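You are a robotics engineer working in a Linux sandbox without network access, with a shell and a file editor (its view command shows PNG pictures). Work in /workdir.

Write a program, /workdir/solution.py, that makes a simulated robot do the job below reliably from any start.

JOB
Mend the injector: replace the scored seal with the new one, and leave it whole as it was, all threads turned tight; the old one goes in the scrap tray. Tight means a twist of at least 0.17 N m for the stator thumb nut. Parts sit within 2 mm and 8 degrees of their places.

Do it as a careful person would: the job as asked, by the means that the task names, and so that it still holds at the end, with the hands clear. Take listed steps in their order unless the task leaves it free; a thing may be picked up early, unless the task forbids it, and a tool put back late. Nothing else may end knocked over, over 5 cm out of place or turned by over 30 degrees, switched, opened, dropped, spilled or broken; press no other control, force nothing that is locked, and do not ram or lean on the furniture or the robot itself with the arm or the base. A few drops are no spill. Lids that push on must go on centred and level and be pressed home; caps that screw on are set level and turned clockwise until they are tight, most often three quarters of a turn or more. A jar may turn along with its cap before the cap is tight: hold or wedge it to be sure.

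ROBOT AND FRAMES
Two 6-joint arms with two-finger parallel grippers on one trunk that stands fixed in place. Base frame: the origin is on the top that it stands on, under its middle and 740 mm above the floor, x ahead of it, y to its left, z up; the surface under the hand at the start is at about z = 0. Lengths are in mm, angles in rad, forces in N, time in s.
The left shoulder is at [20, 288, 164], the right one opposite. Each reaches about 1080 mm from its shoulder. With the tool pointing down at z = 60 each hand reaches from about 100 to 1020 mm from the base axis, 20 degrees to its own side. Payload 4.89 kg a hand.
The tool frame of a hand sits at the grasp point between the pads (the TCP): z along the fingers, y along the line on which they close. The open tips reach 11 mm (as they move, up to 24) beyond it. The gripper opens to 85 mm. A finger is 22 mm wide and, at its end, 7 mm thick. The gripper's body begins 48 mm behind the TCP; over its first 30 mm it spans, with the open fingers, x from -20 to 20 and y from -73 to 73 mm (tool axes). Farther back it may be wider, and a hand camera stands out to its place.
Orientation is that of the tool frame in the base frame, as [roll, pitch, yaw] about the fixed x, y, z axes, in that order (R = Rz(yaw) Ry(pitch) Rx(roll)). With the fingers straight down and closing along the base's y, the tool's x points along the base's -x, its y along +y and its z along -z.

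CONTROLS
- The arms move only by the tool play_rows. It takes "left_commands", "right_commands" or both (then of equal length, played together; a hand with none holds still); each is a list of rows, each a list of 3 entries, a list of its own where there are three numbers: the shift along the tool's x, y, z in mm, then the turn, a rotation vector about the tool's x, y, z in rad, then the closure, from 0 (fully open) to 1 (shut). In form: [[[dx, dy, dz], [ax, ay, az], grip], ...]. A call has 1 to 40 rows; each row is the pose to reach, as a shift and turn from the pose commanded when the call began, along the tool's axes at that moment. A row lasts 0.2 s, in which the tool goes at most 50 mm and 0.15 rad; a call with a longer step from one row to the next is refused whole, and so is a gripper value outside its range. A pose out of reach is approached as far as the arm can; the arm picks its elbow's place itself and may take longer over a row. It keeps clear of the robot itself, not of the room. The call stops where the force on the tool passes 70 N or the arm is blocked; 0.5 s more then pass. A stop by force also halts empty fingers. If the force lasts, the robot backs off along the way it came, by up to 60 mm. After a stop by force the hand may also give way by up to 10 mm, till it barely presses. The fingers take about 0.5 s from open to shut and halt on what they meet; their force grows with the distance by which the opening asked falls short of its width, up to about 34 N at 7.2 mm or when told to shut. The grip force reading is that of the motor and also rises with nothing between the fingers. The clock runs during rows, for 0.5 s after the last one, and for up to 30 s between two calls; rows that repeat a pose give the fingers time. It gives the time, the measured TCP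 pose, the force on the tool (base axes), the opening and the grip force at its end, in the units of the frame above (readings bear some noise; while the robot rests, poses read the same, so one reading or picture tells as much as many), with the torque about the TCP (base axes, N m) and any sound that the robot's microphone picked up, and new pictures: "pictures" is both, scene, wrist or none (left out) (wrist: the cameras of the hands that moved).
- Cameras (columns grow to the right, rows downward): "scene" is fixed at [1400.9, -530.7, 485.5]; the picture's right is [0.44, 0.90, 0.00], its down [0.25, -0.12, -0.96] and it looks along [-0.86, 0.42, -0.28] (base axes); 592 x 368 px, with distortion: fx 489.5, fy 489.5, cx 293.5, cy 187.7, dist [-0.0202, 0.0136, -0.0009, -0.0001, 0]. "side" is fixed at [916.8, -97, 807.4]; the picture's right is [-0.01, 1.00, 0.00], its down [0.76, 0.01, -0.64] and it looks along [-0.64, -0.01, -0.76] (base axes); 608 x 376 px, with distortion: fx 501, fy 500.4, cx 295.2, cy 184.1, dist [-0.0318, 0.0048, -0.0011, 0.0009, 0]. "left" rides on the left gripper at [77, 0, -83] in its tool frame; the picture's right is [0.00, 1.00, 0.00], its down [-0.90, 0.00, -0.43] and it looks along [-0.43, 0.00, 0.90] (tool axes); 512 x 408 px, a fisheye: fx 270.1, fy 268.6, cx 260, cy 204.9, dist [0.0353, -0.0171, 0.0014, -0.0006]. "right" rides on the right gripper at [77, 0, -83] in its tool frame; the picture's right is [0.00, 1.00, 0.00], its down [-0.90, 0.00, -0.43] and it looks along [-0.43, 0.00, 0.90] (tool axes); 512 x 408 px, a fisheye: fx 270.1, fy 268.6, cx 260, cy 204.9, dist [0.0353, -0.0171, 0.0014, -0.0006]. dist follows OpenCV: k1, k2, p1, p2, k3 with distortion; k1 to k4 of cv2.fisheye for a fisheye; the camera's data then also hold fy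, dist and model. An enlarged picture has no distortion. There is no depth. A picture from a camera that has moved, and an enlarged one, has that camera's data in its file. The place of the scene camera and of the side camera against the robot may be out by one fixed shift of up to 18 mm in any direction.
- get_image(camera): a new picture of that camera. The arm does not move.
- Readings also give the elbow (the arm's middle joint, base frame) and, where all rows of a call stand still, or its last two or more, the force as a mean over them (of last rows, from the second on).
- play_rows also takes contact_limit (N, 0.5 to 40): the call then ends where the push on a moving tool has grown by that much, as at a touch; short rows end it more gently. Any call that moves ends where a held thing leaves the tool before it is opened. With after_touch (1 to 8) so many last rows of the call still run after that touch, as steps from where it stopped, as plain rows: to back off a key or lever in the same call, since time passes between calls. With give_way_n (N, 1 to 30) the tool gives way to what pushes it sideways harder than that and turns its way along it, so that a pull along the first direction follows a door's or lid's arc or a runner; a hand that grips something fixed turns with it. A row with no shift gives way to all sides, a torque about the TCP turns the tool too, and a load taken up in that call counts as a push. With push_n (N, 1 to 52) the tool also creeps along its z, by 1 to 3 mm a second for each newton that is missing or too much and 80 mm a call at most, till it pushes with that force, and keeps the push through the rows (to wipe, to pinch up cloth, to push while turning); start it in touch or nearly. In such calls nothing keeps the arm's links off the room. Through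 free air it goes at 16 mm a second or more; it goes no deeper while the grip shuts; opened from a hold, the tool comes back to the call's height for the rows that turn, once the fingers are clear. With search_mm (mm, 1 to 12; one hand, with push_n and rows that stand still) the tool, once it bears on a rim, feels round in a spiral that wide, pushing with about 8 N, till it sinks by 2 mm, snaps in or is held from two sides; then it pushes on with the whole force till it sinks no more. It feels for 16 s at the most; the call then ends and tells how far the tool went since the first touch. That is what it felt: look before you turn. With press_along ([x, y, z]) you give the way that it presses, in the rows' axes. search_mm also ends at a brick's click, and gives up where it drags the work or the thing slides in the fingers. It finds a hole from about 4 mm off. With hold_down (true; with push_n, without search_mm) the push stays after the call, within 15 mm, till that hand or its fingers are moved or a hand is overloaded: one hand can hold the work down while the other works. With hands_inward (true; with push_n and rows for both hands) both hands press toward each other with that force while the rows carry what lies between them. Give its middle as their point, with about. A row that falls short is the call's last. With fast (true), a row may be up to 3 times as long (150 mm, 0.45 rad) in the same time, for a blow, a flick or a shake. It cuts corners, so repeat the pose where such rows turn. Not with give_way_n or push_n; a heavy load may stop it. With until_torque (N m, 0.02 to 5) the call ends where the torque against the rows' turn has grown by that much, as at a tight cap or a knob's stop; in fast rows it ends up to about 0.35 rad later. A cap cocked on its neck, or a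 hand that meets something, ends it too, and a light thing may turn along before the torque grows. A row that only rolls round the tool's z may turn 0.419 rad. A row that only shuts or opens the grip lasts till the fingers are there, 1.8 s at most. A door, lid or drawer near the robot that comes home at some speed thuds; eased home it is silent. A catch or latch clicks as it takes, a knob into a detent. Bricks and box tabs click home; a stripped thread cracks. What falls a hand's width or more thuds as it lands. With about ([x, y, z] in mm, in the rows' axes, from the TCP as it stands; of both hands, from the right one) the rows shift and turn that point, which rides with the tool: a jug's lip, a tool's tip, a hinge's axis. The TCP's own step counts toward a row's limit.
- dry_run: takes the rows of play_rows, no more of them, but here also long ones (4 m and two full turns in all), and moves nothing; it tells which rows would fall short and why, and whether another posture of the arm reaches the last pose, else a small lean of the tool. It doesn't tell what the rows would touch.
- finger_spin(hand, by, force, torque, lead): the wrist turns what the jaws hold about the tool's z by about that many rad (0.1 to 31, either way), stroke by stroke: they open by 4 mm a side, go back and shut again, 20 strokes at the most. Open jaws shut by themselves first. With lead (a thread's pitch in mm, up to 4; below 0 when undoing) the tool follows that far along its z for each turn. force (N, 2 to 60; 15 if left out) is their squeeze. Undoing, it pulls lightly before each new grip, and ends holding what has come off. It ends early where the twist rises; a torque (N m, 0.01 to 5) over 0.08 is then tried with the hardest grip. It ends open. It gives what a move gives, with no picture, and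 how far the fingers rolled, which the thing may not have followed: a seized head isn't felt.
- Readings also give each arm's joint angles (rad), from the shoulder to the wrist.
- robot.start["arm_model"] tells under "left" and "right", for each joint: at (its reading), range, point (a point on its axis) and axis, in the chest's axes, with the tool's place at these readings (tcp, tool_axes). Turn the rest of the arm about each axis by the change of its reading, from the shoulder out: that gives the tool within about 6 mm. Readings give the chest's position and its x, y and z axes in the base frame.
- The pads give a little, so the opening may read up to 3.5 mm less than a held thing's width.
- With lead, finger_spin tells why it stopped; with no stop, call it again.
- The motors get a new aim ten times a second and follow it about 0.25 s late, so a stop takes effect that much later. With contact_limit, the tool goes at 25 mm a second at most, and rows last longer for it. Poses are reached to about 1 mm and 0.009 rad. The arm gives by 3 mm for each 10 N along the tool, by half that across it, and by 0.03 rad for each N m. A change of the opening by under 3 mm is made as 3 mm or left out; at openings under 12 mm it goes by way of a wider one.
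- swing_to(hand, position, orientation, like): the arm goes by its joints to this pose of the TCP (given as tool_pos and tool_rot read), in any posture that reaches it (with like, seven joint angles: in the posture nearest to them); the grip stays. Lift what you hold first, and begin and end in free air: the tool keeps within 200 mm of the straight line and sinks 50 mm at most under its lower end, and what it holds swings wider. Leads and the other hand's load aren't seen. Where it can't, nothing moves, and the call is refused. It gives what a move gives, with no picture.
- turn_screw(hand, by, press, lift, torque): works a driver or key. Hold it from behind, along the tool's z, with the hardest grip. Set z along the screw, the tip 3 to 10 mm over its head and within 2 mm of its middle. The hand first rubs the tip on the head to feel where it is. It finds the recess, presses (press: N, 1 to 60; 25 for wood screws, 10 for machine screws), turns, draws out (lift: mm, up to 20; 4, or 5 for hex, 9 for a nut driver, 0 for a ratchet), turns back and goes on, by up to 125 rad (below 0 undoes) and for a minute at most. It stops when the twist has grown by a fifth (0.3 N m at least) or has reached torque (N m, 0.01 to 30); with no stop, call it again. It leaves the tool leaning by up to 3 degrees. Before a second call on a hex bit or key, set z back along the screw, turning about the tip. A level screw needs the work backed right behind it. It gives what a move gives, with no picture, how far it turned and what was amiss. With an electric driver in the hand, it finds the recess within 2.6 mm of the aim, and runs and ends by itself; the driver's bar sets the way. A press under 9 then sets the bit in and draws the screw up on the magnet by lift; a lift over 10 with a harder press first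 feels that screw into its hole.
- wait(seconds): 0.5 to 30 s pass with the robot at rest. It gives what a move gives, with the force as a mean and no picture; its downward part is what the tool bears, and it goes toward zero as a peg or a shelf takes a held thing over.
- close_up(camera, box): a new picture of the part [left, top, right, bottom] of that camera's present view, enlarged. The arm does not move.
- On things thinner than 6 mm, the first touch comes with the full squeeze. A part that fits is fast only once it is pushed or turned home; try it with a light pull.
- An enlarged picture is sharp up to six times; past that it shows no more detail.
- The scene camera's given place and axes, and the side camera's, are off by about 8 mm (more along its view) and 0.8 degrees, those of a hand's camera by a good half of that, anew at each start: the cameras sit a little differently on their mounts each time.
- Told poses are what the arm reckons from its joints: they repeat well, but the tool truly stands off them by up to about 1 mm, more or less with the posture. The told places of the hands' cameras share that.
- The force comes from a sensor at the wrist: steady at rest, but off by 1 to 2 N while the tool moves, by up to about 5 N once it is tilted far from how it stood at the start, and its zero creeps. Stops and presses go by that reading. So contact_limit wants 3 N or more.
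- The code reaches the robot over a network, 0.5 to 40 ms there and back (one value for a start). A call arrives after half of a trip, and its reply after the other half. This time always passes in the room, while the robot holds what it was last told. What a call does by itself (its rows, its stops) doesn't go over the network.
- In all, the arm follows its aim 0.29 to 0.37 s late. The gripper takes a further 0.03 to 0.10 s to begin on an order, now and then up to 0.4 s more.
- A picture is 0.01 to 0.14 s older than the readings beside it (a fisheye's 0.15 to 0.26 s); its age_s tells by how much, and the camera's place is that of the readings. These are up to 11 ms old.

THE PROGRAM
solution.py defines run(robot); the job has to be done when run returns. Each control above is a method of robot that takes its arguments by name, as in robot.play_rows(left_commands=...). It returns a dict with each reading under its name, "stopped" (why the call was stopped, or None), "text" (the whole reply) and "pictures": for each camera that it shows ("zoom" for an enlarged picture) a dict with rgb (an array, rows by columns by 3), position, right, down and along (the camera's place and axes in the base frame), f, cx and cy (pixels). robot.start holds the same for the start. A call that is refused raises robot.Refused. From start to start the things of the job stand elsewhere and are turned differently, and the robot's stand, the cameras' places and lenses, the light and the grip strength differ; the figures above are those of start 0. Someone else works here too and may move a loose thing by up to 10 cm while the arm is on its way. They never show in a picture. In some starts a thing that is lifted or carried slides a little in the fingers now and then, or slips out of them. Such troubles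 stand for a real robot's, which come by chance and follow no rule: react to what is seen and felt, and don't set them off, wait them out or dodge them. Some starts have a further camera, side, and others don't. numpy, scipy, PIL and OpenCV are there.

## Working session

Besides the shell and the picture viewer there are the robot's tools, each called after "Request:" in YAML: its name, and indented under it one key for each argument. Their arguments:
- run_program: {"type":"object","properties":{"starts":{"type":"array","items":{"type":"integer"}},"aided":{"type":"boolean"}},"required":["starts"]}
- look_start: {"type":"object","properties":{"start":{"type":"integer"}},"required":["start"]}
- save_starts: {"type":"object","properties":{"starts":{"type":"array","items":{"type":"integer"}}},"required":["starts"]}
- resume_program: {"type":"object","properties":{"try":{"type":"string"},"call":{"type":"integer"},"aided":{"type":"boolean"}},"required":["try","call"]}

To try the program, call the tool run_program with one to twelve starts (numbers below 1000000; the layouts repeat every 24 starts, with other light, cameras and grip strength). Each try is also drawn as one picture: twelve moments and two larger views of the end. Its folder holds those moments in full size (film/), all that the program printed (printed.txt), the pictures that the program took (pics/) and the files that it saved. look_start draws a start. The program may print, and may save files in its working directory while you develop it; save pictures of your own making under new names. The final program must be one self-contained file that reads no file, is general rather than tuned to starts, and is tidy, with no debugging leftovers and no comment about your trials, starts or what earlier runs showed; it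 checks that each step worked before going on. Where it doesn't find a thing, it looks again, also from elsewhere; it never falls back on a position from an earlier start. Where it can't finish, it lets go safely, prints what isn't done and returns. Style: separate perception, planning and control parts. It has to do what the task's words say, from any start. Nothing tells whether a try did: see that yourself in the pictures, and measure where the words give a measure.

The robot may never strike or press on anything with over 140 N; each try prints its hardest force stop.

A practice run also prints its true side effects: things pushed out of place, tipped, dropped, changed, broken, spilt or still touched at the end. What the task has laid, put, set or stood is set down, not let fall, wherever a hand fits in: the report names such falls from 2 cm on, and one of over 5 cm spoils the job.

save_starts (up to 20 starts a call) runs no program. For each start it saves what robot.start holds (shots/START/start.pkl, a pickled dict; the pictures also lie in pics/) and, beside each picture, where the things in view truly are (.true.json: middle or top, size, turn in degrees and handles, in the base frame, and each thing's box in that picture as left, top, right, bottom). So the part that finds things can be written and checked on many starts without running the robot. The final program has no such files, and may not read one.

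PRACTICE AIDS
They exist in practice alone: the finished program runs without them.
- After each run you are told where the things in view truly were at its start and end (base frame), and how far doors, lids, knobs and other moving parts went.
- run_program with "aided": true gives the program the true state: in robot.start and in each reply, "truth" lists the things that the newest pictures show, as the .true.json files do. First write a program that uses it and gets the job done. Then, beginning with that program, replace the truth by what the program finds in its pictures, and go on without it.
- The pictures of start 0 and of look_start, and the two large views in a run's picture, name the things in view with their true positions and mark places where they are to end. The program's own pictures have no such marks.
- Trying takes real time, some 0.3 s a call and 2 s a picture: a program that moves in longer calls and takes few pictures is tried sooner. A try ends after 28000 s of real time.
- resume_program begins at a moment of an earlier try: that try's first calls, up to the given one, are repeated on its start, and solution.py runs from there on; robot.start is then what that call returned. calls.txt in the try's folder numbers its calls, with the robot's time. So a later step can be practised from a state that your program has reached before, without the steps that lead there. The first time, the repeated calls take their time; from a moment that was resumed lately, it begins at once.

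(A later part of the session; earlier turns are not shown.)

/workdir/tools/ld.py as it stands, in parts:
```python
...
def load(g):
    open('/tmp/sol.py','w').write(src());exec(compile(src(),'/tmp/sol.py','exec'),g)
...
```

Request:
run_program:
  starts: [40,43,45,39,41,42,37,46,47,32]

```text
start 40: the program ran to its end; ended at 1917 s after 1190 calls; force stops 0; side effects: none; picture: runs/021_start40/film.png
truly, at the start (base frame, mm): new seal middle [97.0, 190.0, 4.0], turned -131.0 degrees; valve stator middle [136.0, 45.0, 81.0], turned 89.0 degrees; stator thumb nut middle [106.0, 45.0, 99.0], turned 89.0 degrees; stator thumb nut middle [151.0, 19.0, 99.0], turned 89.0 degrees; stator thumb nut middle [152.0, 71.0, 99.0], turned 89.0 degrees; scrap top [144.0, -175.0, 4.0], turned 89.0 degrees
truly, at the end (base frame, mm): new seal middle [363.0, 1.0, 16.0], turned -17.0 degrees; valve stator middle [282.0, -118.0, 19.0], turned 91.0 degrees; stator thumb nut middle [260.0, -20.0, 15.0], turned 91.0 degrees; stator thumb nut middle [280.0, 61.0, 15.0], turned -129.0 degrees; stator thumb nut middle [260.0, 141.0, 15.0], turned -124.0 degrees; scored seal middle [148.0, -171.0, 8.0], turned 82.0 degrees; scrap top [144.0, -175.0, 4.0], turned 89.0 degrees; injector body middle [136.0, 45.0, 49.0], turned 89.0 degrees; scrap tray middle [144.0, -175.0, 13.0], turned 89.0 degrees; leaflet middle [-160.0, 141.0, 133.0], turned 88.0 degrees
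[49] FAULT ['lower<set_aside<remove_nut', 0, 75, 0, 0.28] move<lower<set_aside<remove_nut
[50] Trying again: the right hand didn't get there: injected: the held thing left the tool.
[166] FAULT ['lower<set_aside<remove_stator', 0, 80] move<lower<set_aside<remove_stator
[167] Trying again: the right hand didn't get there: injected: the held thing left the tool.
[192] FAULT ['lower<scrap', 0, 70] move<lower<scrap_old_seal
[193] Trying again: the right hand didn't get there: injected: the held thing left the tool.
[209] FAULT ['withdraw<pick<fit_new', 0, 60] move<withdraw<pick<fit_new_seal
[210] Trying again: the right hand didn't get there: injected: the held thing left the tool.
[363] Trying again: the new seal isn't to be seen.
[503] Trying again: the new seal isn't to be seen.
[621] Trying again: the new seal isn't to be seen.
[761] Trying again: the new seal isn't to be seen.
[910] Trying again: the new seal isn't to be seen.
[1050] Trying again: the new seal isn't to be seen.
[1186] Giving up: the new seal isn't to be seen. Not done: fit the new seal; put the stator back; screw the first nut tight; screw the second nut tight; screw the third nut tight.
[1190] real 1679 cpu 40

start 43: the program ran to its end; ended at 1157 s after 605 calls; force stops 0; side effects: none; picture: runs/021_start43/film.png
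truly, at the start (base frame, mm): new seal middle [8.0, 194.0, 4.0], turned 31.0 degrees; valve stator middle [164.0, 184.0, 81.0], turned -123.0 degrees; stator thumb nut middle [189.0, 168.0, 99.0], turned -123.0 degrees; stator thumb nut middle [165.0, 214.0, 99.0], turned -123.0 degrees; stator thumb nut middle [137.0, 170.0, 99.0], turned -123.0 degrees; scrap top [275.0, 374.0, 4.0], turned -123.0 degrees; leaflet middle [445.0, 89.0, 133.0], turned -137.0 degrees; amber bottle middle [709.0, 308.0, 50.0], turned -132.0 degrees; injector body middle [164.0, 184.0, 49.0], turned -123.0 degrees
truly, at the end (base frame, mm): new seal middle [164.0, 184.0, 71.0], turned -123.0 degrees; valve stator middle [164.0, 184.0, 81.0], turned -122.0 degrees; stator thumb nut middle [189.0, 168.0, 99.0], turned 30.0 degrees; stator thumb nut middle [165.0, 214.0, 99.0], turned -2.0 degrees; stator thumb nut middle [137.0, 170.0, 99.0], turned -3.0 degrees; scored seal middle [279.0, 375.0, 8.0], turned -116.0 degrees; scrap top [275.0, 374.0, 4.0], turned -123.0 degrees; injector body middle [164.0, 184.0, 49.0], turned -123.0 degrees; leaflet middle [445.0, 89.0, 133.0], turned -137.0 degrees; scrap tray middle [275.0, 374.0, 13.0], turned -123.0 degrees
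[123] Trying again: stopped in row 13 (right hand): the held thing left the tool; the commanded pose is now the measured one.
[141] FAULT ['pull_off<remove_stator', 0, 156, 4] move<withdraw<lift<pull_off<remove_stator
[142] Trying again: the right hand didn't get there: injected: the held thing left the tool.
[144] Trying again: stopped in row 5 (right hand): the held thing left the tool; the commanded pose is now the measured one.
[210] FAULT ['mate<fit_new', 0, 115, 5] feel<mate<fit_new_seal
[211] Trying again: injected: the held thing left the tool.
[268] Trying again: the new seal has slid in the fingers.
[357] FAULT ['withdraw<pick<fit_nut', 0, 80, 0, 0.28] move<withdraw<pick<fit_nut
[358] Trying again: the right hand didn't get there: injected: the held thing left the tool.
[601] The injector is mended, and the old seal is in the scrap tray.
[605] real 1445 cpu 41

start 45: the program ran to its end; ended at 1032 s after 545 calls; force stops 0; side effects: none; picture: runs/021_start45/film.png
truly, at the start (base frame, mm): new seal middle [260.0, -291.0, 4.0], turned 0.0 degrees; valve stator middle [267.0, -130.0, 81.0], turned -85.0 degrees; stator thumb nut middle [296.0, -127.0, 99.0], turned -85.0 degrees; stator thumb nut middle [249.0, -105.0, 99.0], turned -85.0 degrees; stator thumb nut middle [254.0, -157.0, 99.0], turned -85.0 degrees; scrap top [237.0, 88.0, 4.0], turned -85.0 degrees; leaflet middle [547.0, -219.0, 133.0], turned -99.0 degrees; lint free wipes box middle [696.0, -542.0, 35.0], turned -78.0 degrees; amber bottle middle [619.0, 304.0, 50.0], turned -94.0 degrees
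truly, at the end (base frame, mm): new seal middle [267.0, -129.0, 71.0], turned 35.0 degrees; valve stator middle [266.0, -129.0, 81.0], turned -85.0 degrees; stator thumb nut middle [296.0, -126.0, 99.0], turned 41.0 degrees; stator thumb nut middle [249.0, -105.0, 99.0], turned 49.0 degrees; stator thumb nut middle [254.0, -156.0, 99.0], turned -123.0 degrees; scored seal middle [238.0, 91.0, 8.0], turned -84.0 degrees; scrap top [237.0, 88.0, 4.0], turned -85.0 degrees; injector body middle [267.0, -129.0, 49.0], turned -85.0 degrees; leaflet middle [547.0, -219.0, 133.0], turned -99.0 degrees; scrap tray middle [237.0, 88.0, 13.0], turned -85.0 degrees
[102] FAULT ['withdraw<remove_nut', 0, 150, -4] move<withdraw<remove_nut
[103] Trying again: the left hand didn't get there: injected: the held thing left the tool.
[412] FAULT ['mate<fit_nut', 0, 150, 4] feel<mate<fit_nut
[413] Trying again: injected: the held thing left the tool.
[541] The injector is mended, and the old seal is in the scrap tray.
[545] real 1262 cpu 25

start 39: the program ran to its end; ended at 728 s after 412 calls; force stops 0; side effects: none; picture: runs/021_start39/film.png
truly, at the start (base frame, mm): new seal middle [171.0, 306.0, 4.0], turned -156.0 degrees; valve stator middle [138.0, 63.0, 81.0], turned 86.0 degrees; stator thumb nut middle [108.0, 65.0, 99.0], turned 86.0 degrees; stator thumb nut middle [151.0, 36.0, 99.0], turned 86.0 degrees; stator thumb nut middle [155.0, 88.0, 99.0], turned 86.0 degrees; scrap top [132.0, -157.0, 4.0], turned 86.0 degrees; injector body middle [138.0, 63.0, 49.0], turned 86.0 degrees
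truly, at the end (base frame, mm): new seal middle [171.0, 306.0, 4.0], turned -156.0 degrees; valve stator middle [261.0, 200.0, 19.0], turned 86.0 degrees; stator thumb nut middle [260.0, 0.0, 15.0], turned -163.0 degrees; stator thumb nut middle [280.0, 80.0, 15.0], turned -130.0 degrees; stator thumb nut middle [160.0, 201.0, 15.0], turned -119.0 degrees; scored seal middle [126.0, -158.0, 20.0], turned -46.0 degrees; scrap top [132.0, -157.0, 4.0], turned 86.0 degrees; scrap tray middle [132.0, -157.0, 13.0], turned 86.0 degrees; injector body middle [138.0, 63.0, 49.0], turned 86.0 degrees; leaflet middle [-189.0, -34.0, 133.0], turned 81.0 degrees
[137] FAULT ['pull_off<scrap', 0, 112] feel<lift<pull_off<scrap_old_seal
[138] Trying again: injected: the held thing left the tool.
[177] Trying again: the old seal isn't in the scrap tray.
[214] Trying again: the old seal isn't in the scrap tray.
[253] Trying again: the old seal isn't in the scrap tray.
[292] Trying again: the old seal isn't in the scrap tray.
[331] Trying again: the old seal isn't in the scrap tray.
[370] Trying again: the old seal isn't in the scrap tray.
[408] Giving up: the old seal isn't in the scrap tray. Not done: put the old seal in the scrap tray; fit the new seal; put the stator back; screw the first nut tight; screw the second nut tight; screw the third nut tight.
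[412] real 796 cpu 24

start 41: the program ran to its end; ended at 823 s after 385 calls; force stops 0; side effects: none; picture: runs/021_start41/film.png
truly, at the start (base frame, mm): new seal middle [359.0, -243.0, 4.0], turned 135.0 degrees; valve stator middle [245.0, -137.0, 81.0], turned -58.0 degrees; stator thumb nut middle [271.0, -121.0, 99.0], turned -58.0 degrees; stator thumb nut middle [219.0, -123.0, 99.0], turned -58.0 degrees; stator thumb nut middle [246.0, -167.0, 99.0], turned -58.0 degrees; scrap top [119.0, 44.0, 4.0], turned -58.0 degrees; leaflet middle [551.0, -17.0, 133.0], turned -68.0 degrees; injector body middle [245.0, -137.0, 49.0], turned -58.0 degrees
truly, at the end (base frame, mm): new seal middle [245.0, -137.0, 71.0], turned 63.0 degrees; valve stator middle [244.0, -137.0, 81.0], turned -57.0 degrees; stator thumb nut middle [270.0, -121.0, 99.0], turned 61.0 degrees; stator thumb nut middle [218.0, -123.0, 99.0], turned 81.0 degrees; stator thumb nut middle [246.0, -167.0, 99.0], turned 65.0 degrees; scored seal middle [118.0, 40.0, 8.0], turned 70.0 degrees; scrap top [119.0, 44.0, 4.0], turned -58.0 degrees; injector body middle [245.0, -137.0, 49.0], turned -58.0 degrees; scrap tray middle [119.0, 44.0, 13.0], turned -58.0 degrees; leaflet middle [551.0, -17.0, 133.0], turned -68.0 degrees
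[135] FAULT ['pull_off<scrap', 0, 135, 6] move<withdraw<lift<pull_off<scrap_old_seal
[136] Trying again: the right hand didn't get there: injected: the held thing left the tool.
[381] The injector is mended, and the old seal is in the scrap tray.
[385] real 1118 cpu 15

start 42: the program ran to its end; ended at 962 s after 894 calls; force stops 0; side effects: none; picture: runs/021_start42/film.png
truly, at the start (base frame, mm): new seal middle [210.0, 168.0, 4.0], turned 124.0 degrees; valve stator middle [156.0, 20.0, 81.0], turned 80.0 degrees; stator thumb nut middle [126.0, 25.0, 99.0], turned 80.0 degrees; stator thumb nut middle [166.0, -8.0, 99.0], turned 80.0 degrees; stator thumb nut middle [175.0, 43.0, 99.0], turned 80.0 degrees; scrap top [129.0, -198.0, 4.0], turned 80.0 degrees
truly, at the end (base frame, mm): new seal middle [210.0, 168.0, 4.0], turned 124.0 degrees; valve stator middle [40.0, 160.0, 19.0], turned 71.0 degrees; stator thumb nut middle [300.0, 1.0, 15.0], turned -141.0 degrees; stator thumb nut middle [281.0, 120.0, 15.0], turned -155.0 degrees; stator thumb nut middle [260.0, -100.0, 15.0], turned -145.0 degrees; scored seal middle [132.0, -202.0, 20.0], turned -127.0 degrees; scrap top [132.0, -197.0, 4.0], turned 82.0 degrees; injector body middle [156.0, 20.0, 49.0], turned 80.0 degrees; scrap tray middle [132.0, -197.0, 13.0], turned 82.0 degrees
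[47] FAULT ['travel<lower<set_aside<remove_nut', 0, 0] move<travel<lower<set_aside<remove_nut
[48] Trying again: the left hand didn't get there: injected: the held thing left the tool.
[178] FAULT ['travel<sight_tray<scrap', 0, 0] move<travel<sight_tray<scrap_old_seal
[179] Trying again: the left hand didn't get there: injected: the held thing left the tool.
[218] Trying again: the old seal isn't in the scrap tray.
[330] Trying again: the old seal isn't to be seen.
[442] Trying again: the old seal isn't to be seen.
[554] Trying again: the old seal isn't to be seen.
[666] Trying again: the old seal isn't to be seen.
[778] Trying again: the old seal isn't to be seen.
[890] Giving up: the old seal isn't to be seen. Not done: put the old seal in the scrap tray; fit the new seal; put the stator back; screw the first nut tight; screw the second nut tight; screw the third nut tight.
[894] real 1064 cpu 83

start 37: the program ran to its end; ended at 795 s after 369 calls; force stops 0; side effects: none; picture: runs/021_start37/film.png
truly, at the start (base frame, mm): new seal middle [75.0, 120.0, 4.0], turned -106.0 degrees; valve stator middle [156.0, 50.0, 81.0], turned 56.0 degrees; stator thumb nut middle [131.0, 67.0, 99.0], turned 56.0 degrees; stator thumb nut middle [154.0, 20.0, 99.0], turned 56.0 degrees; stator thumb nut middle [183.0, 63.0, 99.0], turned 56.0 degrees; scrap top [41.0, -138.0, 4.0], turned 56.0 degrees
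truly, at the end (base frame, mm): new seal middle [156.0, 50.0, 71.0], turned -64.0 degrees; valve stator middle [157.0, 50.0, 81.0], turned 56.0 degrees; stator thumb nut middle [131.0, 66.0, 99.0], turned 149.0 degrees; stator thumb nut middle [154.0, 20.0, 99.0], turned 179.0 degrees; stator thumb nut middle [183.0, 63.0, 99.0], turned -166.0 degrees; scored seal middle [45.0, -137.0, 8.0], turned 64.0 degrees; scrap top [41.0, -138.0, 4.0], turned 56.0 degrees; injector body middle [156.0, 50.0, 49.0], turned 56.0 degrees; scrap tray middle [41.0, -138.0, 13.0], turned 56.0 degrees; leaflet middle [-143.0, 108.0, 133.0], turned 60.0 degrees
[365] The injector is mended, and the old seal is in the scrap tray.
[369] real 1073 cpu 13

start 46: the program ran to its end; ended at 882 s after 422 calls; force stops 0; side effects: none; picture: runs/021_start46/film.png
truly, at the start (base frame, mm): new seal middle [47.0, 171.0, 4.0], turned -163.0 degrees; valve stator middle [137.0, 17.0, 81.0], turned 103.0 degrees; stator thumb nut middle [107.0, 10.0, 99.0], turned 103.0 degrees; stator thumb nut middle [157.0, -5.0, 99.0], turned 103.0 degrees; stator thumb nut middle [146.0, 45.0, 99.0], turned 103.0 degrees; scrap top [195.0, -196.0, 4.0], turned 103.0 degrees
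truly, at the end (base frame, mm): new seal middle [137.0, 17.0, 71.0], turned -137.0 degrees; valve stator middle [137.0, 16.0, 81.0], turned 103.0 degrees; stator thumb nut middle [107.0, 10.0, 99.0], turned -147.0 degrees; stator thumb nut middle [157.0, -6.0, 99.0], turned -150.0 degrees; stator thumb nut middle [146.0, 45.0, 99.0], turned -126.0 degrees; scored seal middle [213.0, -179.0, 8.0], turned -142.0 degrees; scrap top [195.0, -196.0, 4.0], turned 103.0 degrees; injector body middle [137.0, 16.0, 49.0], turned 103.0 degrees; scrap tray middle [195.0, -196.0, 13.0], turned 103.0 degrees; leaflet middle [-204.0, -55.0, 133.0], turned 97.0 degrees
[146] Trying again: the right hand didn't get there: it fell short.
[178] Trying again: the right hand didn't get there: stopped in row 5 (right hand): the held thing left the tool; the commanded pose is now the measured one.
[418] The injector is mended, and the old seal is in the scrap tray.
[422] real 1158 cpu 17

start 47: the program ran to its end; ended at 827 s after 415 calls; force stops 0; side effects: none; picture: runs/021_start47/film.png
truly, at the start (base frame, mm): new seal middle [81.0, -124.0, 4.0], turned -112.0 degrees; valve stator middle [221.0, -124.0, 81.0], turned -59.0 degrees; stator thumb nut middle [247.0, -108.0, 99.0], turned -59.0 degrees; stator thumb nut middle [195.0, -109.0, 99.0], turned -59.0 degrees; stator thumb nut middle [222.0, -154.0, 99.0], turned -59.0 degrees; scrap top [98.0, 59.0, 4.0], turned -59.0 degrees; leaflet middle [409.0, -58.0, 133.0], turned -63.0 degrees; injector body middle [221.0, -124.0, 49.0], turned -59.0 degrees
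truly, at the end (base frame, mm): new seal middle [221.0, -124.0, 71.0], turned -59.0 degrees; valve stator middle [221.0, -124.0, 81.0], turned -59.0 degrees; stator thumb nut middle [247.0, -108.0, 99.0], turned 54.0 degrees; stator thumb nut middle [195.0, -109.0, 99.0], turned 31.0 degrees; stator thumb nut middle [222.0, -154.0, 99.0], turned 91.0 degrees; scored seal middle [104.0, 58.0, 8.0], turned -109.0 degrees; scrap top [98.0, 59.0, 4.0], turned -59.0 degrees; injector body middle [221.0, -124.0, 49.0], turned -59.0 degrees; leaflet middle [409.0, -58.0, 133.0], turned -63.0 degrees; scrap tray middle [98.0, 59.0, 13.0], turned -59.0 degrees
[271] Trying again: the second nut isn't between the fingers.
[411] The injector is mended, and the old seal is in the scrap tray.
[415] real 1091 cpu 16

start 32: the program ran to its end; ended at 823 s after 391 calls; force stops 0; side effects: none; picture: runs/021_start32/film.png
truly, at the start (base frame, mm): new seal middle [187.0, -298.0, 4.0], turned -11.0 degrees; valve stator middle [268.0, -105.0, 81.0], turned -80.0 degrees; stator thumb nut middle [298.0, -100.0, 99.0], turned -80.0 degrees; stator thumb nut middle [249.0, -82.0, 99.0], turned -80.0 degrees; stator thumb nut middle [258.0, -133.0, 99.0], turned -80.0 degrees; scrap top [222.0, 110.0, 4.0], turned -80.0 degrees; leaflet middle [576.0, -173.0, 133.0], turned -89.0 degrees; lint free wipes box middle [727.0, -484.0, 35.0], turned -73.0 degrees; injector body middle [268.0, -105.0, 49.0], turned -80.0 degrees
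truly, at the end (base frame, mm): new seal middle [269.0, -105.0, 71.0], turned -81.0 degrees; valve stator middle [268.0, -105.0, 81.0], turned -81.0 degrees; stator thumb nut middle [298.0, -100.0, 99.0], turned 36.0 degrees; stator thumb nut middle [249.0, -82.0, 99.0], turned 50.0 degrees; stator thumb nut middle [258.0, -133.0, 99.0], turned 39.0 degrees; scored seal middle [220.0, 106.0, 8.0], turned -75.0 degrees; scrap top [222.0, 110.0, 4.0], turned -80.0 degrees; injector body middle [268.0, -105.0, 49.0], turned -80.0 degrees; leaflet middle [576.0, -173.0, 133.0], turned -89.0 degrees; scrap tray middle [222.0, 110.0, 13.0], turned -80.0 degrees
[237] Trying again: the left hand didn't get there: stopped in row 6 (left hand): the held thing left the tool; the commanded pose is now the measured one.
[387] The injector is mended, and the old seal is in the scrap tray.
[391] real 1100 cpu 14
```

```bash
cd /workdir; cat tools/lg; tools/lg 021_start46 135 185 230
```

```text
#!/usr/bin/env python3
# tools/lg RUN from to [width]
import sys,re
run,a,b=sys.argv[1],int(sys.argv[2]),int(sys.argv[3]); w=int(sys.argv[4]) if len(sys.argv)>4 else 160
n=0
for l in open(f'/workdir/runs/{run}/log.txt'):
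    m=re.match(r'#(\d+)',l)
    if m: n=int(m.group(1))
    if a<=n<=b: print(l.rstrip().replace('the force on the tool changed by as much as was asked; the commanded pose now li','TOUCH')[:w])
#135 335 r move<settle<close_on<pull_off<scrap_old_seal [134.2, 16.3, 142.2] 13 F [-0.4, 0.6, 0.1] Tz -0.01 w 43.2 0.0
#136 338 r feel<close_on<pull_off<scrap_old_seal [134.4, 16.6, 90.9] 13 F [-0.1, 0.3, 0.0] Tz -0.02 w 43.2 0.1
#137 339 r jaws<close_on<pull_off<scrap_old_seal [134.6, 16.3, 91.0] 13 F [0.5, -1.0, 0.6] Tz -0.03 w 32.0 34.4
#138 344 r feel<lift<pull_off<scrap_old_seal [134.5, 16.5, 128.4] 13 F [-0.7, 0.3, -0.7] Tz -0.05 w 32.0 34.9
#139 345 r move<withdraw<lift<pull_off<scrap_old_seal [134.3, 16.2, 180.4] 13 F [-0.4, 0.6, -0.4] Tz 0.0 w 32.0 34.7
#141 348 r move<travel<sight_tray<scrap_old_seal [146.7, -205.1, 179.8] 13 F [-0.5, 0.5, -0.1] Tz -0.01 w 32.0 35.0
#142 get_image wide_view<sight_tray<scrap_old_seal
#144 349 r move<travel<lower<scrap_old_seal [196.0, -195.7, 179.8] 13 F [-0.7, 0.4, -0.4] Tz -0.02 w 32.0 34.4
#145 close_up close_view<check_grip<lower<scrap_old_seal
   measure SCORE_MARKS guess [ 198.4  -195.15    1.8 ] 164.4 -> [ 200.71 -194.71    1.8   162.8 ] [-101.  482.] fit 1.00
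#146 351 r move<lower<scrap_old_seal [189.6, -197.1, 101.3] 13 F [-1.2, 0.4, 1.7] Tz -0.07 w 32.0 34.9
Trying again: the right hand didn't get there: it fell short.
#147 352 r strain<let_go<recover [189.6, -197.1, 101.2] 13 F [-1.4, 0.3, 1.5] Tz -0.07 w 32.0 34.4
#148 357 r feel<let_go<recover [188.9, -197.6, 179.7] 13 F [-0.9, 0.5, 1.2] Tz -0.08 w 32.0 35.0
#150 362 r move<travel<lower<set_aside<let_go<recover [83.8, -139.9, 179.5] -99 F [1.5, -1.1, 0.6] Tz -0.1 w 32.0 35.1
#151 364 r move<travel<lower<set_aside<let_go<recover [65.4, -130.1, 179.1] -119 F [2.0, -0.7, -0.8] Tz -0.11 w 32.0 35.0
#152 366 r move<lower<set_aside<let_go<recover [65.5, -129.7, 51.0] -118 F [1.9, -0.6, -0.2] Tz -0.09 w 32.0 34.4
#153 369 r feel<lower<set_aside<let_go<recover [65.7, -129.3, 25.9] -118 F [2.0, -0.5, 0.3] Tz -0.1 w 32.0 35.2 stopped in row 16 (right hand): the force on the tool changed by as much as was asked; the commanded pose now
#154 370 r jaws<release<lower<set_aside<let_go<recover [65.7, -129.3, 25.9] -118 F [2.2, -0.6, -0.4] Tz -0.11 w 42.1 0.0
#155 372 r move<withdraw<lower<set_aside<let_go<recover [65.3, -129.9, 179.8] -118 F [1.7, -0.7, -0.6] Tz -0.1 w 42.1 0.1
#157 375 r move<travel<sight_tray<scrap_old_seal [219.0, -156.5, 180.8] -119 F [-0.4, 0.6, -0.3] Tz -0.01 w 42.1 0.0
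#158 get_image wide_view<sight_tray<scrap_old_seal
#160 379 r move<travel<look_at<views_around<small_part_lie<examine<locate<scrap_old_seal [55.7, -121.5, 198.6] 128 F [0.0, 0.3, -0.1] Tz -0.02 w 42.1 0.1
#161 380 r move<travel<look_at<views_around<small_part_lie<examine<locate<scrap_old_seal [46.2, -119.0, 199.7] 121 F [0.1, 0.3, -0.1] Tz -0.01 w 42.1 0.1
#162 close_up close_view<look_at<views_around<small_part_lie<examine<locate<scrap_old_seal
#164 384 r move<travel<look_at<views_around<small_part_lie<examine<locate<scrap_old_seal [47.4, -160.5, 199.8] -125 F [-0.2, 0.9, -0.3] Tz -0.01 w 42.1 0.1
#165 386 r move<travel<look_at<views_around<small_part_lie<examine<locate<scrap_old_seal [47.5, -162.4, 199.7] -119 F [-0.4, 0.6, -0.1] Tz 0.0 w 42.1 0.1
#166 close_up close_view<look_at<views_around<small_part_lie<examine<locate<scrap_old_seal
#168 390 r move<travel<look_at<views_around<small_part_lie<examine<locate<scrap_old_seal [82.1, -141.0, 199.8] -5 F [-0.7, 0.2, 0.2] Tz 0.0 w 42.1 0.1
#169 391 r move<travel<look_at<views_around<small_part_lie<examine<locate<scrap_old_seal [84.2, -140.1, 199.6] 2 F [-0.5, 0.4, -0.3] Tz -0.01 w 42.1 0.0
#170 close_up close_view<look_at<views_around<small_part_lie<examine<locate<scrap_old_seal
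   fit_shape blob [  62.81 -140.11    4.  ] -> [  62.06 -140.11    5.5 ] [-0.36  0.05 -0.93] 0.9542574720072969
   measure SCORE_MARKS guess [  63.69 -140.34   -0.5 ] 9.7 -> [  56.17 -143.5    -0.5    12.33] [-63. -93.] fit 0.01
   measure SCORE_MARKS guess [  63.69 -140.34   -0.5 ] 9.7 -> [  56.95 -149.02   -0.5    14.03] [-27. -93.] fit 0.01
   measure SCORE_MARKS guess [  63.69 -140.34   -0.5 ] 9.7 -> [  61.4  -144.65   -0.5    15.89] [184.   5.] fit 0.03
#172 394 r move<travel<close_on<seize<scrap_old_seal [67.8, -139.5, 180.0] 10 F [2.0, 0.7, -2.7] Tz 0.07 w 42.1 0.0
#173 396 r move<settle<close_on<seize<scrap_old_seal [67.9, -139.6, 65.9] 10 F [1.9, 0.6, -2.7] Tz 0.06 w 42.1 0.0
#174 397 r move<settle<close_on<seize<scrap_old_seal [68.5, -138.8, 66.2] 10 F [1.7, 0.3, -2.7] Tz 0.04 w 42.1 0.0
#175 400 r feel<close_on<seize<scrap_old_seal [68.3, -138.9, 26.3] 10 F [2.2, 0.9, -2.8] Tz 0.1 w 42.1 0.2
#176 401 r jaws<close_on<seize<scrap_old_seal [68.4, -138.9, 26.5] 10 F [1.9, 0.6, -2.7] Tz 0.07 w 31.7 35.9
#177 406 r feel<lift<seize<scrap_old_seal [68.2, -139.3, 66.7] 10 F [1.9, 0.7, -3.2] Tz 0.05 w 31.7 36.4
#178 407 r move<withdraw<lift<seize<scrap_old_seal [68.3, -139.1, 149.4] 10 F [1.5, 0.8, -3.0] Tz 0.07 w 22.0 0.0 stopped in row 5 (right hand): the held thing left the tool; the commanded pose is now the measured one
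Trying again: the right hand didn't get there: stopped in row 5 (right hand): the held thing left the tool; the commanded pose is now the measured one.
#179 409 r strain<let_go<recover [68.3, -139.0, 149.4] 10 F [1.6, 1.0, -2.9] Tz 0.08 w 22.0 0.0
#180 410 r jaws<release<let_go<recover [68.3, -139.0, 149.3] 10 F [1.7, 1.0, -2.9] Tz 0.07 w 42.1 0.1
#181 412 r feel<let_go<recover [68.0, -139.4, 180.0] 10 F [1.8, 0.4, -2.9] Tz 0.04 w 42.1 0.0
#183 414 r move<travel<sight_tray<scrap_old_seal [149.4, -209.2, 179.8] 10 F [-0.6, 0.5, -0.3] Tz -0.01 w 42.1 0.1
#184 get_image wide_view<sight_tray<scrap_old_seal
```

```bash
cd /workdir && tools/lg 021_start40 205 300 200
```

```text
#205 459 r move<settle<close_on<pick<fit_new_seal [94.4, 188.6, 64.9] 19 F [-0.8, 1.2, 0.1] Tz 0.01 w 42.2 0.2
#206 460 r move<settle<close_on<pick<fit_new_seal [95.1, 187.7, 64.8] 19 F [-1.1, 0.9, 0.4] Tz 0.01 w 42.2 0.0
#207 461 r move<settle<close_on<pick<fit_new_seal [95.1, 187.8, 64.8] 19 F [-1.0, 0.8, 0.4] Tz 0.01 w 42.2 0.1
#208 464 r feel<close_on<pick<fit_new_seal [94.9, 188.2, 23.3] 19 F [-1.5, 0.8, 1.3] Tz 0.02 w 42.2 0.0
#209 465 r jaws<close_on<pick<fit_new_seal [94.9, 188.1, 23.3] 19 F [-1.6, 0.8, 1.0] Tz 0.01 w 31.9 34.5
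FAULT ['withdraw<pick<fit_new', 0, 60] move<withdraw<pick<fit_new_seal
#210 469 r move<withdraw<pick<fit_new_seal [94.9, 188.0, 60.2] 19 F [-0.7, 0.5, -0.8] Tz 0.0 w 22.0 0.1
Trying again: the right hand didn't get there: injected: the held thing left the tool.
#211 470 r strain<let_go<recover [94.9, 188.0, 60.2] 19 F [-0.8, 0.3, -0.8] Tz -0.02 w 22.0 0.0
#212 471 r jaws<release<let_go<recover [94.9, 188.0, 60.1] 19 F [-0.7, 0.3, -0.8] Tz -0.01 w 42.2 0.0
#213 477 r feel<let_go<recover [94.4, 187.8, 179.9] 19 F [-0.5, 1.0, -0.9] Tz -0.01 w 42.2 0.1
#215 479 r move<travel<look_at<sight_injector<retrieve<recover [95.3, 29.6, 179.8] 19 F [0.7, 1.7, -0.4] Tz 0.0 w 42.2 0.0
#216 close_up close_view<look_at<sight_injector<retrieve<recover
   measure BODY_MARKS guess [137.06  44.17   1.56] 0.0 -> [137.29  43.81   1.56   0.  ] [0. 0.] fit 0.96
#218 481 r move<travel<look_at<views_around<small_part_lie<examine<locate<retrieve<recover [121.3, 195.5, 199.9] 14 F [-0.6, 0.2, -0.7] Tz 0.0 w 42.2 0.1
#219 close_up close_view<look_at<views_around<small_part_lie<examine<locate<retrieve<recover
#221 486 r move<travel<look_at<views_around<small_part_lie<examine<locate<retrieve<recover [91.9, 166.3, 200.1] -99 F [-0.1, 1.6, -0.3] Tz 0.0 w 42.2 0.0
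#222 487 r move<travel<look_at<views_around<small_part_lie<examine<locate<retrieve<recover [89.9, 165.0, 199.7] -106 F [-0.4, 0.8, 0.9] Tz -0.01 w 42.2 0.0
#223 close_up close_view<look_at<views_around<small_part_lie<examine<locate<retrieve<recover
#225 491 r move<travel<look_at<views_around<small_part_lie<examine<locate<retrieve<recover [80.2, 205.3, 199.7] 140 F [-0.1, 0.0, -0.1] Tz 0.0 w 42.2 0.0
#226 493 r move<travel<look_at<views_around<small_part_lie<examine<locate<retrieve<recover [79.8, 207.3, 199.5] 134 F [-0.1, 0.6, -0.1] Tz 0.0 w 42.2 0.0
#227 close_up close_view<look_at<views_around<small_part_lie<examine<locate<retrieve<recover
   fit_shape blob [115.21 146.8    4.  ] -> [114.71 147.8    2.88] [ 0.    0.02 -1.  ] 0.9690940779091268
   measure GROOVE_MARKS guess [114.71 147.71  -0.19] 7.4 -> [167.12 194.25   0.61 177.67] [  35. 1018.] fit 0.18
   measure GROOVE_MARKS guess [114.71 147.71  -0.19] 7.4 -> [ 93.94 123.09   0.12 133.81] [-592.  350.] fit 0.24
   measure GROOVE_MARKS guess [114.71 147.71  -0.19] 7.4 -> [ 87.74 181.05  -0.86  87.66] [142. -65.] fit 0.15
#229 497 r move<travel<close_on<seize<retrieve<recover [113.5, 154.0, 179.9] 100 F [-1.3, 1.5, 0.1] Tz 0.08 w 42.2 0.0
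#230 499 r move<settle<close_on<seize<retrieve<recover [113.8, 154.5, 65.8] 100 F [-1.0, 1.3, -0.1] Tz 0.09 w 42.2 0.1
#231 501 r feel<close_on<seize<retrieve<recover [113.8, 154.1, 26.4] 100 F [-1.7, 0.9, -0.2] Tz 0.12 w 42.2 0.0
#232 502 r jaws<close_on<seize<retrieve<recover [113.8, 154.1, 26.5] 100 F [-1.5, 0.8, 0.0] Tz 0.12 w 31.9 34.9
#233 507 r feel<lift<seize<retrieve<recover [113.6, 154.3, 66.4] 100 F [-1.1, 0.3, 0.1] Tz 0.07 w 31.9 34.8
#234 509 r move<withdraw<lift<seize<retrieve<recover [113.8, 154.4, 180.1] 100 F [-1.1, 0.7, -0.7] Tz 0.08 w 31.9 34.5
#236 515 r move<travel<lower<set_aside<retrieve<recover [298.9, 58.2, 180.9] -148 F [-0.7, 1.6, 0.3] Tz 0.16 w 31.9 34.4
#237 517 r move<travel<lower<set_aside<retrieve<recover [367.1, 22.6, 180.1] -107 F [-1.7, 1.7, -1.0] Tz 0.31 w 31.9 35.1
#238 519 r move<lower<set_aside<retrieve<recover [366.7, 21.7, 52.9] -107 F [-0.8, 1.6, 0.4] Tz 0.21 w 31.9 35.0
#239 523 r feel<lower<set_aside<retrieve<recover [367.2, 21.9, 22.3] -107 F [-1.5, 1.2, 1.0] Tz 0.26 w 31.9 34.9 stopped in row 18 (right hand): the force on the tool changed by as much as was asked; 
#240 524 r jaws<release<lower<set_aside<retrieve<recover [367.2, 21.9, 22.2] -107 F [-1.2, 1.4, 0.0] Tz 0.25 w 42.2 0.1
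#241 526 r move<withdraw<lower<set_aside<retrieve<recover [367.1, 21.8, 180.6] -107 F [-1.5, 1.7, -0.4] Tz 0.27 w 42.2 0.0
#243 531 r move<travel<look_at<views_around<small_part_lie<examine<locate<retrieve<recover [384.8, -6.3, 200.1] -20 F [-0.8, 0.2, -0.3] Tz 0.0 w 42.2 0.1
#244 close_up close_view<look_at<views_around<small_part_lie<examine<locate<retrieve<recover
#246 535 r move<travel<search<locate<retrieve<recover [363.2, 1.6, 332.3] -134 F [-1.1, 1.0, -0.7] Tz -0.01 w 42.2 0.0
#247 536 r move<travel<search<locate<retrieve<recover [361.1, 2.1, 340.0] -140 F [0.6, 0.4, -0.6] Tz -0.02 w 42.2 0.0
#248 get_image wide_view<search<locate<retrieve<recover
#250 541 r move<travel<look_at<views_around<small_part_lie<examine<locate<retrieve<recover [269.6, 90.0, 199.5] 111 F [0.5, 0.2, -0.4] Tz -0.01 w 42.2 0.1
#251 close_up close_view<look_at<views_around<small_part_lie<examine<locate<retrieve<recover
#253 545 r move<travel<look_at<views_around<small_part_lie<examine<locate<retrieve<recover [263.2, 49.0, 199.6] -135 F [-0.2, 1.0, 0.2] Tz 0.0 w 42.2 0.1
#254 546 r move<travel<look_at<views_around<small_part_lie<examine<locate<retrieve<recover [263.3, 47.2, 199.5] -129 F [0.2, 0.7, -0.2] Tz -0.01 w 42.2 0.1
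#255 close_up close_view<look_at<views_around<small_part_lie<examine<locate<retrieve<recover
#257 551 r move<travel<look_at<views_around<small_part_lie<examine<locate<retrieve<recover [301.4, 61.9, 200.4] -15 F [-1.0, 1.0, -0.7] Tz -0.01 w 42.2 0.0
#258 552 r move<travel<look_at<views_around<small_part_lie<examine<locate<retrieve<recover [303.4, 62.4, 200.3] -8 F [-0.8, 0.3, -1.1] Tz -0.01 w 42.2 0.1
#259 close_up close_view<look_at<views_around<small_part_lie<examine<locate<retrieve<recover
   fit_shape blob [281.38  59.4   13.  ] -> [280.88  58.9   14.88] [-0.37  0.85  0.39] 0.3973969729145357
#261 554 r move<travel<look_at<views_around<small_part_lie<examine<locate<retrieve<recover [281.9, -26.5, 199.6] -13 F [0.2, 1.6, -0.6] Tz -0.01 w 42.2 0.1
#262 close_up close_view<look_at<views_around<small_part_lie<examine<locate<retrieve<recover
#264 559 r move<travel<look_at<views_around<small_part_lie<examine<locate<retrieve<recover [242.3, -37.9, 199.6] -127 F [0.0, 0.3, -0.2] Tz 0.0 w 42.2 0.2
#265 560 r move<travel<look_at<views_around<small_part_lie<examine<locate<retrieve<recover [240.0, -38.5, 199.8] -134 F [-0.2, 0.4, -0.3] Tz 0.0 w 42.2 0.1
#266 close_up close_view<look_at<views_around<small_part_lie<examine<locate<retrieve<recover
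#268 564 r move<travel<look_at<views_around<small_part_lie<examine<locate<retrieve<recover [249.7, 0.9, 200.1] 113 F [0.0, 0.4, -1.0] Tz 0.0 w 42.2 0.1
#269 565 r move<travel<look_at<views_around<small_part_lie<examine<locate<retrieve<recover [250.7, 3.3, 199.5] 106 F [-0.5, 0.5, 0.4] Tz -0.01 w 42.2 0.1
#270 close_up close_view<look_at<views_around<small_part_lie<examine<locate<retrieve<recover
   fit_shape blob [260.02 -21.5   10.  ] -> [262.02 -21.5   12.25] [-0.85  0.33  0.42] 0.38051689890622087
#272 568 r move<travel<look_at<views_around<small_part_lie<examine<locate<retrieve<recover [245.6, 173.0, 199.9] 118 F [-0.7, -0.4, -0.3] Tz -0.01 w 42.2 0.1
#273 close_up close_view<look_at<views_around<small_part_lie<examine<locate<retrieve<recover
#275 572 r move<travel<look_at<views_around<small_part_lie<examine<locate<retrieve<recover [245.0, 131.9, 199.5] -128 F [0.3, 0.6, -0.7] Tz -0.01 w 42.2 0.1
#276 573 r move<travel<look_at<views_around<small_part_lie<examine<locate<retrieve<recover [244.6, 130.2, 199.8] -122 F [0.1, 0.9, -0.1] Tz -0.01 w 42.2 0.0
#277 close_up close_view<look_at<views_around<small_part_lie<examine<locate<retrieve<recover
#279 578 r move<travel<look_at<views_around<small_part_lie<examine<locate<retrieve<recover [280.4, 149.4, 199.6] -8 F [-0.9, 1.1, 0.1] Tz 0.01 w 42.2 0.0
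#280 579 r move<travel<look_at<views_around<small_part_lie<examine<locate<retrieve<recover [282.8, 150.3, 199.5] -1 F [-0.5, 0.6, -0.5] Tz 0.0 w 42.2 0.2
#281 close_up close_view<look_at<views_around<small_part_lie<examine<locate<retrieve<recover
   fit_shape blob [260.87 141.4    4.  ] -> [259.37 137.9   11.5 ] [0.54 0.74 0.39] 0.40194370912525473
#283 584 r move<travel<search<locate<retrieve<recover [315.5, 87.8, 258.8] -111 F [0.4, 0.7, -0.6] Tz -0.02 w 42.2 0.1
#284 587 r move<travel<search<locate<retrieve<recover [348.8, 25.0, 317.8] 140 F [-0.3, 0.2, -1.0] Tz -0.01 w 42.2 0.1
#285 590 r move<travel<search<locate<retrieve<recover [360.7, 2.0, 339.8] 100 F [0.1, 0.5, -1.0] Tz 0.0 w 42.2 0.1
#286 get_image wide_view<search<locate<retrieve<recover
#288 594 r move<travel<search<locate<retrieve<recover [360.5, 2.1, 339.5] -147 F [-1.0, 0.5, -0.7] Tz -0.01 w 42.2 0.0
#289 598 r move<travel<search<locate<retrieve<recover [360.9, 1.8, 339.5] -33 F [-0.3, 0.6, -0.2] Tz 0.0 w 42.2 0.1
#290 599 r move<travel<search<locate<retrieve<recover [360.9, 1.9, 339.4] -20 F [0.1, 0.1, -0.7] Tz 0.0 w 42.2 0.1
#291 get_image wide_view<search<locate<retrieve<recover
#293 604 r move<travel<search<locate<retrieve<recover [503.5, 2.6, 340.2] -130 F [0.5, 0.3, -0.4] Tz 0.0 w 42.2 0.0
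#294 605 r move<travel<search<locate<retrieve<recover [531.3, 3.0, 340.3] -150 F [-0.5, 0.7, -0.6] Tz -0.02 w 42.2 0.1
#295 get_image wide_view<search<locate<retrieve<recover
#297 610 r move<travel<search<locate<retrieve<recover [531.2, 3.0, 340.2] 96 F [-0.4, -0.4, -0.6] Tz 0.0 w 42.2 0.2
#298 611 r move<travel<search<locate<retrieve<recover [531.2, 3.0, 340.2] 89 F [-0.7, 0.5, -1.0] Tz 0.0 w 42.2 0.0
#299 get_image wide_view<search<locate<retrieve<recover
```

```bash
cd /workdir && cat tools/ld.py; cat tools/mont.py; cat > tools/pv.py <<'E'
"pv.py out scale run:call ... -> montage of saved pictures"
import sys,pickle,cv2,numpy as np
ims=[]
for a in sys.argv[3:]:
    r,c=a.split(':'); p=pickle.load(open(f'/workdir/runs/{r}/p{int(c):03d}.pkl','rb'))
    im=cv2.imdecode(p['rgb'],1)[...,::-1].copy(); im=cv2.resize(im,None,fx=float(sys.argv[2]),fy=float(sys.argv[2]),interpolation=cv2.INTER_AREA)
    cv2.putText(im,a[-11:],(3,14),0,0.5,(0,0,255),1); ims.append(im)
h=max(i.shape[0] for i in ims); w=max(i.shape[1] for i in ims); n=min(len(ims),4)
out=np.zeros((h*((len(ims)+n-1)//n),w*n,3),np.uint8)
for k,i in enumerate(ims): out[k//n*h:k//n*h+i.shape[0],k%n*w:k%n*w+i.shape[1]]=i
cv2.imwrite(sys.argv[1],out)
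E
ls runs/021_start39/p*.pkl | sed -n 18,40p | tr '\n' ' '; tools/lg 021_start39 137 215 170 | grep -v "move<travel"; python3 tools/pv.py /tmp/a.png 0.7 021_start40:244 021_start40:248 021_start46:145 021_start46:162
```

```text
import pickle,glob,json,numpy as np,sys
sys.path.insert(0,'/workdir/tools')
def survey(s):
    return pickle.load(open(f'/workdir/data/survey{s}.pkl','rb'))
def src():
    return ''.join(open(f).read() for f in sorted(glob.glob('/workdir/src/*.py')))
def load(g):
    open('/tmp/sol.py','w').write(src());exec(compile(src(),'/tmp/sol.py','exec'),g)
np.set_printoptions(precision=2,suppress=True,linewidth=170)
from mont import mont
import cv2,re
def shot(run,n):
    p=pickle.load(open(f'/workdir/runs/{run}/p{n:03d}.pkl','rb')); p['rgb']=cv2.imdecode(p['rgb'],1); return p
import os
def log(run): return open(f'/workdir/runs/{run}/'+('log.txt' if os.path.exists(f'/workdir/runs/{run}/log.txt') else 'printed.txt')).read().split('\n')
def nums(s): return [float(x) for x in re.findall(r'-?\d+\.?\d*(?:e-?\d+)?',s)]
def mount_of(run):
    l=[l for l in log(run) if l.startswith('   calibrate')]; return np.array(nums(l[-1])[:6]) if l else np.zeros(6)
def shots(run,pat):
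    "(n, following measure lines) of pictures whose stack matches"
    L=log(run); out=[]
    for i,l in enumerate(L):
        m=re.match(r'#(\d+) (close_up|get_image) (.*)',l)
        if m:
            ms=[]; j=i+1
            while j<len(L) and L[j].startswith('   '): ms.append(L[j]); j+=1
            if re.search(pat,l+' '.join(ms)): out.append((int(m.group(1)),ms))
    return out
def table_of(g,run,side=None):
    "table colour of the working hand's camera, from the survey"
    L=log(run); hand=[l for l in L if 'jaws<calibrate_camera' in l][0].split()[2]
    ns=[n for n,_ in shots(run,'wide_view<survey')]
    return g['Picture'](shot(run,ns[0] if hand=='l' else ns[1])).table
def pic(g,run,n):
    return g['Picture'](shot(run,n),mount_of(run),table_of(g,run))
def bgr(p): return np.ascontiguousarray((p.shot if hasattr(p,'shot') else p)['rgb'][...,::-1])
def cases(): return pickle.load(open('/workdir/data/cases.pkl','rb'))
def case_pics(g,c): return [g['Picture'](dict(s,rgb=cv2.imdecode(s['rgb'],1)),c['mount'],c['table']) for s in c['shots']]
import cv2,sys,numpy as np
def mont(files,cols,out,scale=1.0,labels=None):
    ims=[]
    for i,f in enumerate(files):
        im=cv2.imread(f) if isinstance(f,str) else f
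        if im is None: im=np.zeros((100,100,3),np.uint8)
        im=cv2.resize(im,None,fx=scale,fy=scale,interpolation=cv2.INTER_AREA if scale<1 else cv2.INTER_CUBIC)
        lab=labels[i] if labels else (f[-28:] if isinstance(f,str) else str(i))
        cv2.putText(im,lab,(3,12),0,0.4,(0,255,255),1)
        ims.append(im)
    H=max(i.shape[0] for i in ims);W=max(i.shape[1] for i in ims)
    rows=(len(ims)+cols-1)//cols
    M=np.zeros((rows*H,cols*W,3),np.uint8)
    for i,im in enumerate(ims):
        r,c=divmod(i,cols);M[r*H:r*H+im.shape[0],c*W:c*W+im.shape[1]]=im
    cv2.imwrite(out,M)
if __name__=='__main__':
    mont(sys.argv[4:],int(sys.argv[2]),sys.argv[1],float(sys.argv[3]))
runs/021_start39/p147.pkl runs/021_start39/p151.pkl runs/021_start39/p155.pkl runs/021_start39/p167.pkl runs/021_start39/p177.pkl runs/021_start39/p182.pkl runs/021_start39/p186.pkl runs/021_start39/p190.pkl runs/021_start39/p194.pkl runs/021_start39/p205.pkl runs/021_start39/p214.pkl runs/021_start39/p219.pkl runs/021_start39/p223.pkl runs/021_start39/p227.pkl runs/021_start39/p231.pkl runs/021_start39/p244.pkl runs/021_start39/p253.pkl runs/021_start39/p258.pkl runs/021_start39/p262.pkl runs/021_start39/p266.pkl runs/021_start39/p270.pkl runs/021_start39/p283.pkl runs/021_start39/p292.pkl #137 333 r jaws<close_on<pull_off<scrap_old_seal [136.1, 63.5, 91.5] -5 F [0.8, 0.0, 1.3] Tz 0.01 w 32.0 38.6
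FAULT ['pull_off<scrap', 0, 112] feel<lift<pull_off<scrap_old_seal
#138 338 r feel<lift<pull_off<scrap_old_seal [136.5, 63.3, 111.8] -5 F [0.7, -0.8, -0.3] Tz 0.0 w 22.0 0.0
Trying again: injected: the held thing left the tool.
#139 339 r strain<let_go<recover [136.5, 63.3, 111.8] -5 F [0.7, -0.7, -0.2] Tz -0.01 w 22.0 0.1
#140 340 r jaws<release<let_go<recover [136.6, 63.3, 111.8] -5 F [0.7, -0.4, -0.5] Tz 0.0 w 42.0 0.1
#141 344 r feel<let_go<recover [135.9, 63.2, 179.8] -5 F [0.7, -0.5, -0.5] Tz -0.02 w 42.0 0.1
#144 get_image wide_view<sight_tray<scrap_old_seal
#147 close_up close_view<look_at<views_around<small_part_lie<examine<locate<scrap_old_seal
#151 close_up close_view<look_at<views_around<small_part_lie<examine<locate<scrap_old_seal
#155 close_up close_view<look_at<views_around<small_part_lie<examine<locate<scrap_old_seal
   fit_shape blob [135.99  63.09  73.  ] -> [136.99  64.09  75.25] [ 0.35 -0.26 -0.9 ] 0.9335724147888144
   measure SCORE_MARKS guess [135.41  65.27   1.49] 79.3 -> [146.19  60.46   1.49  99.82] [669.  93.] fit 0.03
   measure SCORE_MARKS guess [135.41  65.27   1.49] 79.3 -> [132.46  60.6    1.49  80.02] [41.  6.] fit 0.01
   measure SCORE_MARKS guess [135.41  65.27   1.49] 79.3 -> [130.85  67.67   1.49 107.35] [493.  87.] fit 0.00
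#159 372 r move<settle<close_on<seize<scrap_old_seal [134.0, 64.2, 142.2] -7 F [0.7, -0.7, 0.9] Tz 0.02 w 42.0 0.1
#160 373 r move<settle<close_on<seize<scrap_old_seal [134.7, 64.6, 142.2] -7 F [0.6, -1.0, 1.3] Tz 0.01 w 42.0 0.0
#161 376 r feel<close_on<seize<scrap_old_seal [134.8, 63.9, 90.5] -7 F [1.0, -0.2, 0.6] Tz 0.01 w 42.0 0.0
#162 378 r jaws<close_on<seize<scrap_old_seal [134.8, 63.8, 90.6] -7 F [0.8, -0.3, 0.4] Tz 0.03 w 32.0 39.7
#163 382 r feel<lift<seize<scrap_old_seal [134.5, 64.5, 130.7] -7 F [1.1, -0.5, -0.7] Tz -0.01 w 32.0 38.9
#164 384 r move<withdraw<lift<seize<scrap_old_seal [134.1, 63.7, 179.9] -7 F [0.1, -0.7, -0.7] Tz 0.0 w 31.6 39.9
#167 get_image wide_view<sight_tray<scrap_old_seal
#171 394 r move<lower<scrap_old_seal [146.3, -142.1, 54.3] -135 F [-3.8, -1.8, -3.6] Tz 0.21 w 31.6 39.5
#172 398 r feel<lower<scrap_old_seal [146.1, -142.0, 31.0] -135 F [-4.3, -2.4, -2.7] Tz 0.19 w 31.6 39.3 stopped in row 14 (right hand): the force on the tool changed by 
#173 399 r jaws<release<lower<scrap_old_seal [146.1, -142.0, 31.0] -135 F [-4.1, -2.0, -3.3] Tz 0.22 w 41.6 0.2
#174 401 r move<withdraw<lower<scrap_old_seal [146.4, -142.0, 180.1] -135 F [-3.8, -2.6, -4.1] Tz 0.11 w 41.6 0.0
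#177 get_image wide_view<sight_tray<scrap_old_seal
Trying again: the old seal isn't in the scrap tray.
#178 405 r strain<let_go<recover [168.4, -121.0, 180.0] -135 F [0.4, -1.3, 0.2] Tz 0.0 w 41.6 0.1
#179 406 r feel<let_go<recover [168.4, -121.0, 180.0] -135 F [0.3, -1.4, 0.3] Tz 0.01 w 41.6 0.0
#182 get_image wide_view<sight_tray<scrap_old_seal
#186 close_up close_view<look_at<views_around<small_part_lie<examine<locate<scrap_old_seal
#190 close_up close_view<look_at<views_around<small_part_lie<examine<locate<scrap_old_seal
#194 close_up close_view<look_at<views_around<small_part_lie<examine<locate<scrap_old_seal
   fit_shape blob [ 138.92 -147.01   28.  ] -> [ 137.42 -147.51   17.5 ] [-0.66 -0.73  0.16] 0.7115275349638804
#198 432 r move<settle<close_on<seize<scrap_old_seal [137.0, -147.7, 66.0] -132 F [0.7, 0.3, 0.4] Tz 0.01 w 41.6 0.2
#199 434 r feel<close_on<seize<scrap_old_seal [137.1, -147.4, 31.5] -132 F [0.6, -0.7, 0.4] Tz 0.01 w 41.6 0.2
#200 435 r jaws<close_on<seize<scrap_old_seal [137.2, -147.4, 31.6] -132 F [0.4, -0.4, 0.7] Tz 0.01 w 31.6 40.3
#201 440 r feel<lift<seize<scrap_old_seal [136.9, -147.8, 71.8] -132 F [0.6, -0.3, -1.1] Tz -0.01 w 31.6 39.9
#202 442 r move<withdraw<lift<seize<scrap_old_seal [137.6, -147.7, 179.7] -132 F [0.9, 0.0, -0.4] Tz 0.0 w 31.6 39.7
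#205 get_image wide_view<sight_tray<scrap_old_seal
#208 446 r move<lower<scrap_old_seal [128.1, -160.5, 65.9] -135 F [1.1, -1.1, 0.5] Tz 0.0 w 31.6 40.1
#209 451 r feel<lower<scrap_old_seal [128.1, -160.3, 31.6] -135 F [0.6, -0.8, 0.4] Tz 0.02 w 31.6 39.9 stopped in row 18 (right hand): the force on the tool changed by as
#210 452 r jaws<release<lower<scrap_old_seal [128.0, -160.4, 31.5] -135 F [0.6, -1.2, 0.3] Tz 0.03 w 42.4 0.1
#211 454 r move<withdraw<lower<scrap_old_seal [128.3, -160.1, 180.1] -135 F [0.3, -1.9, -1.4] Tz -0.01 w 42.4 0.1
#214 get_image wide_view<sight_tray<scrap_old_seal
Trying again: the old seal isn't in the scrap tray.
#215 457 r strain<let_go<recover [160.1, -128.4, 179.7] -135 F [0.7, -0.7, 0.1] Tz 0.01 w 42.4 0.0
```

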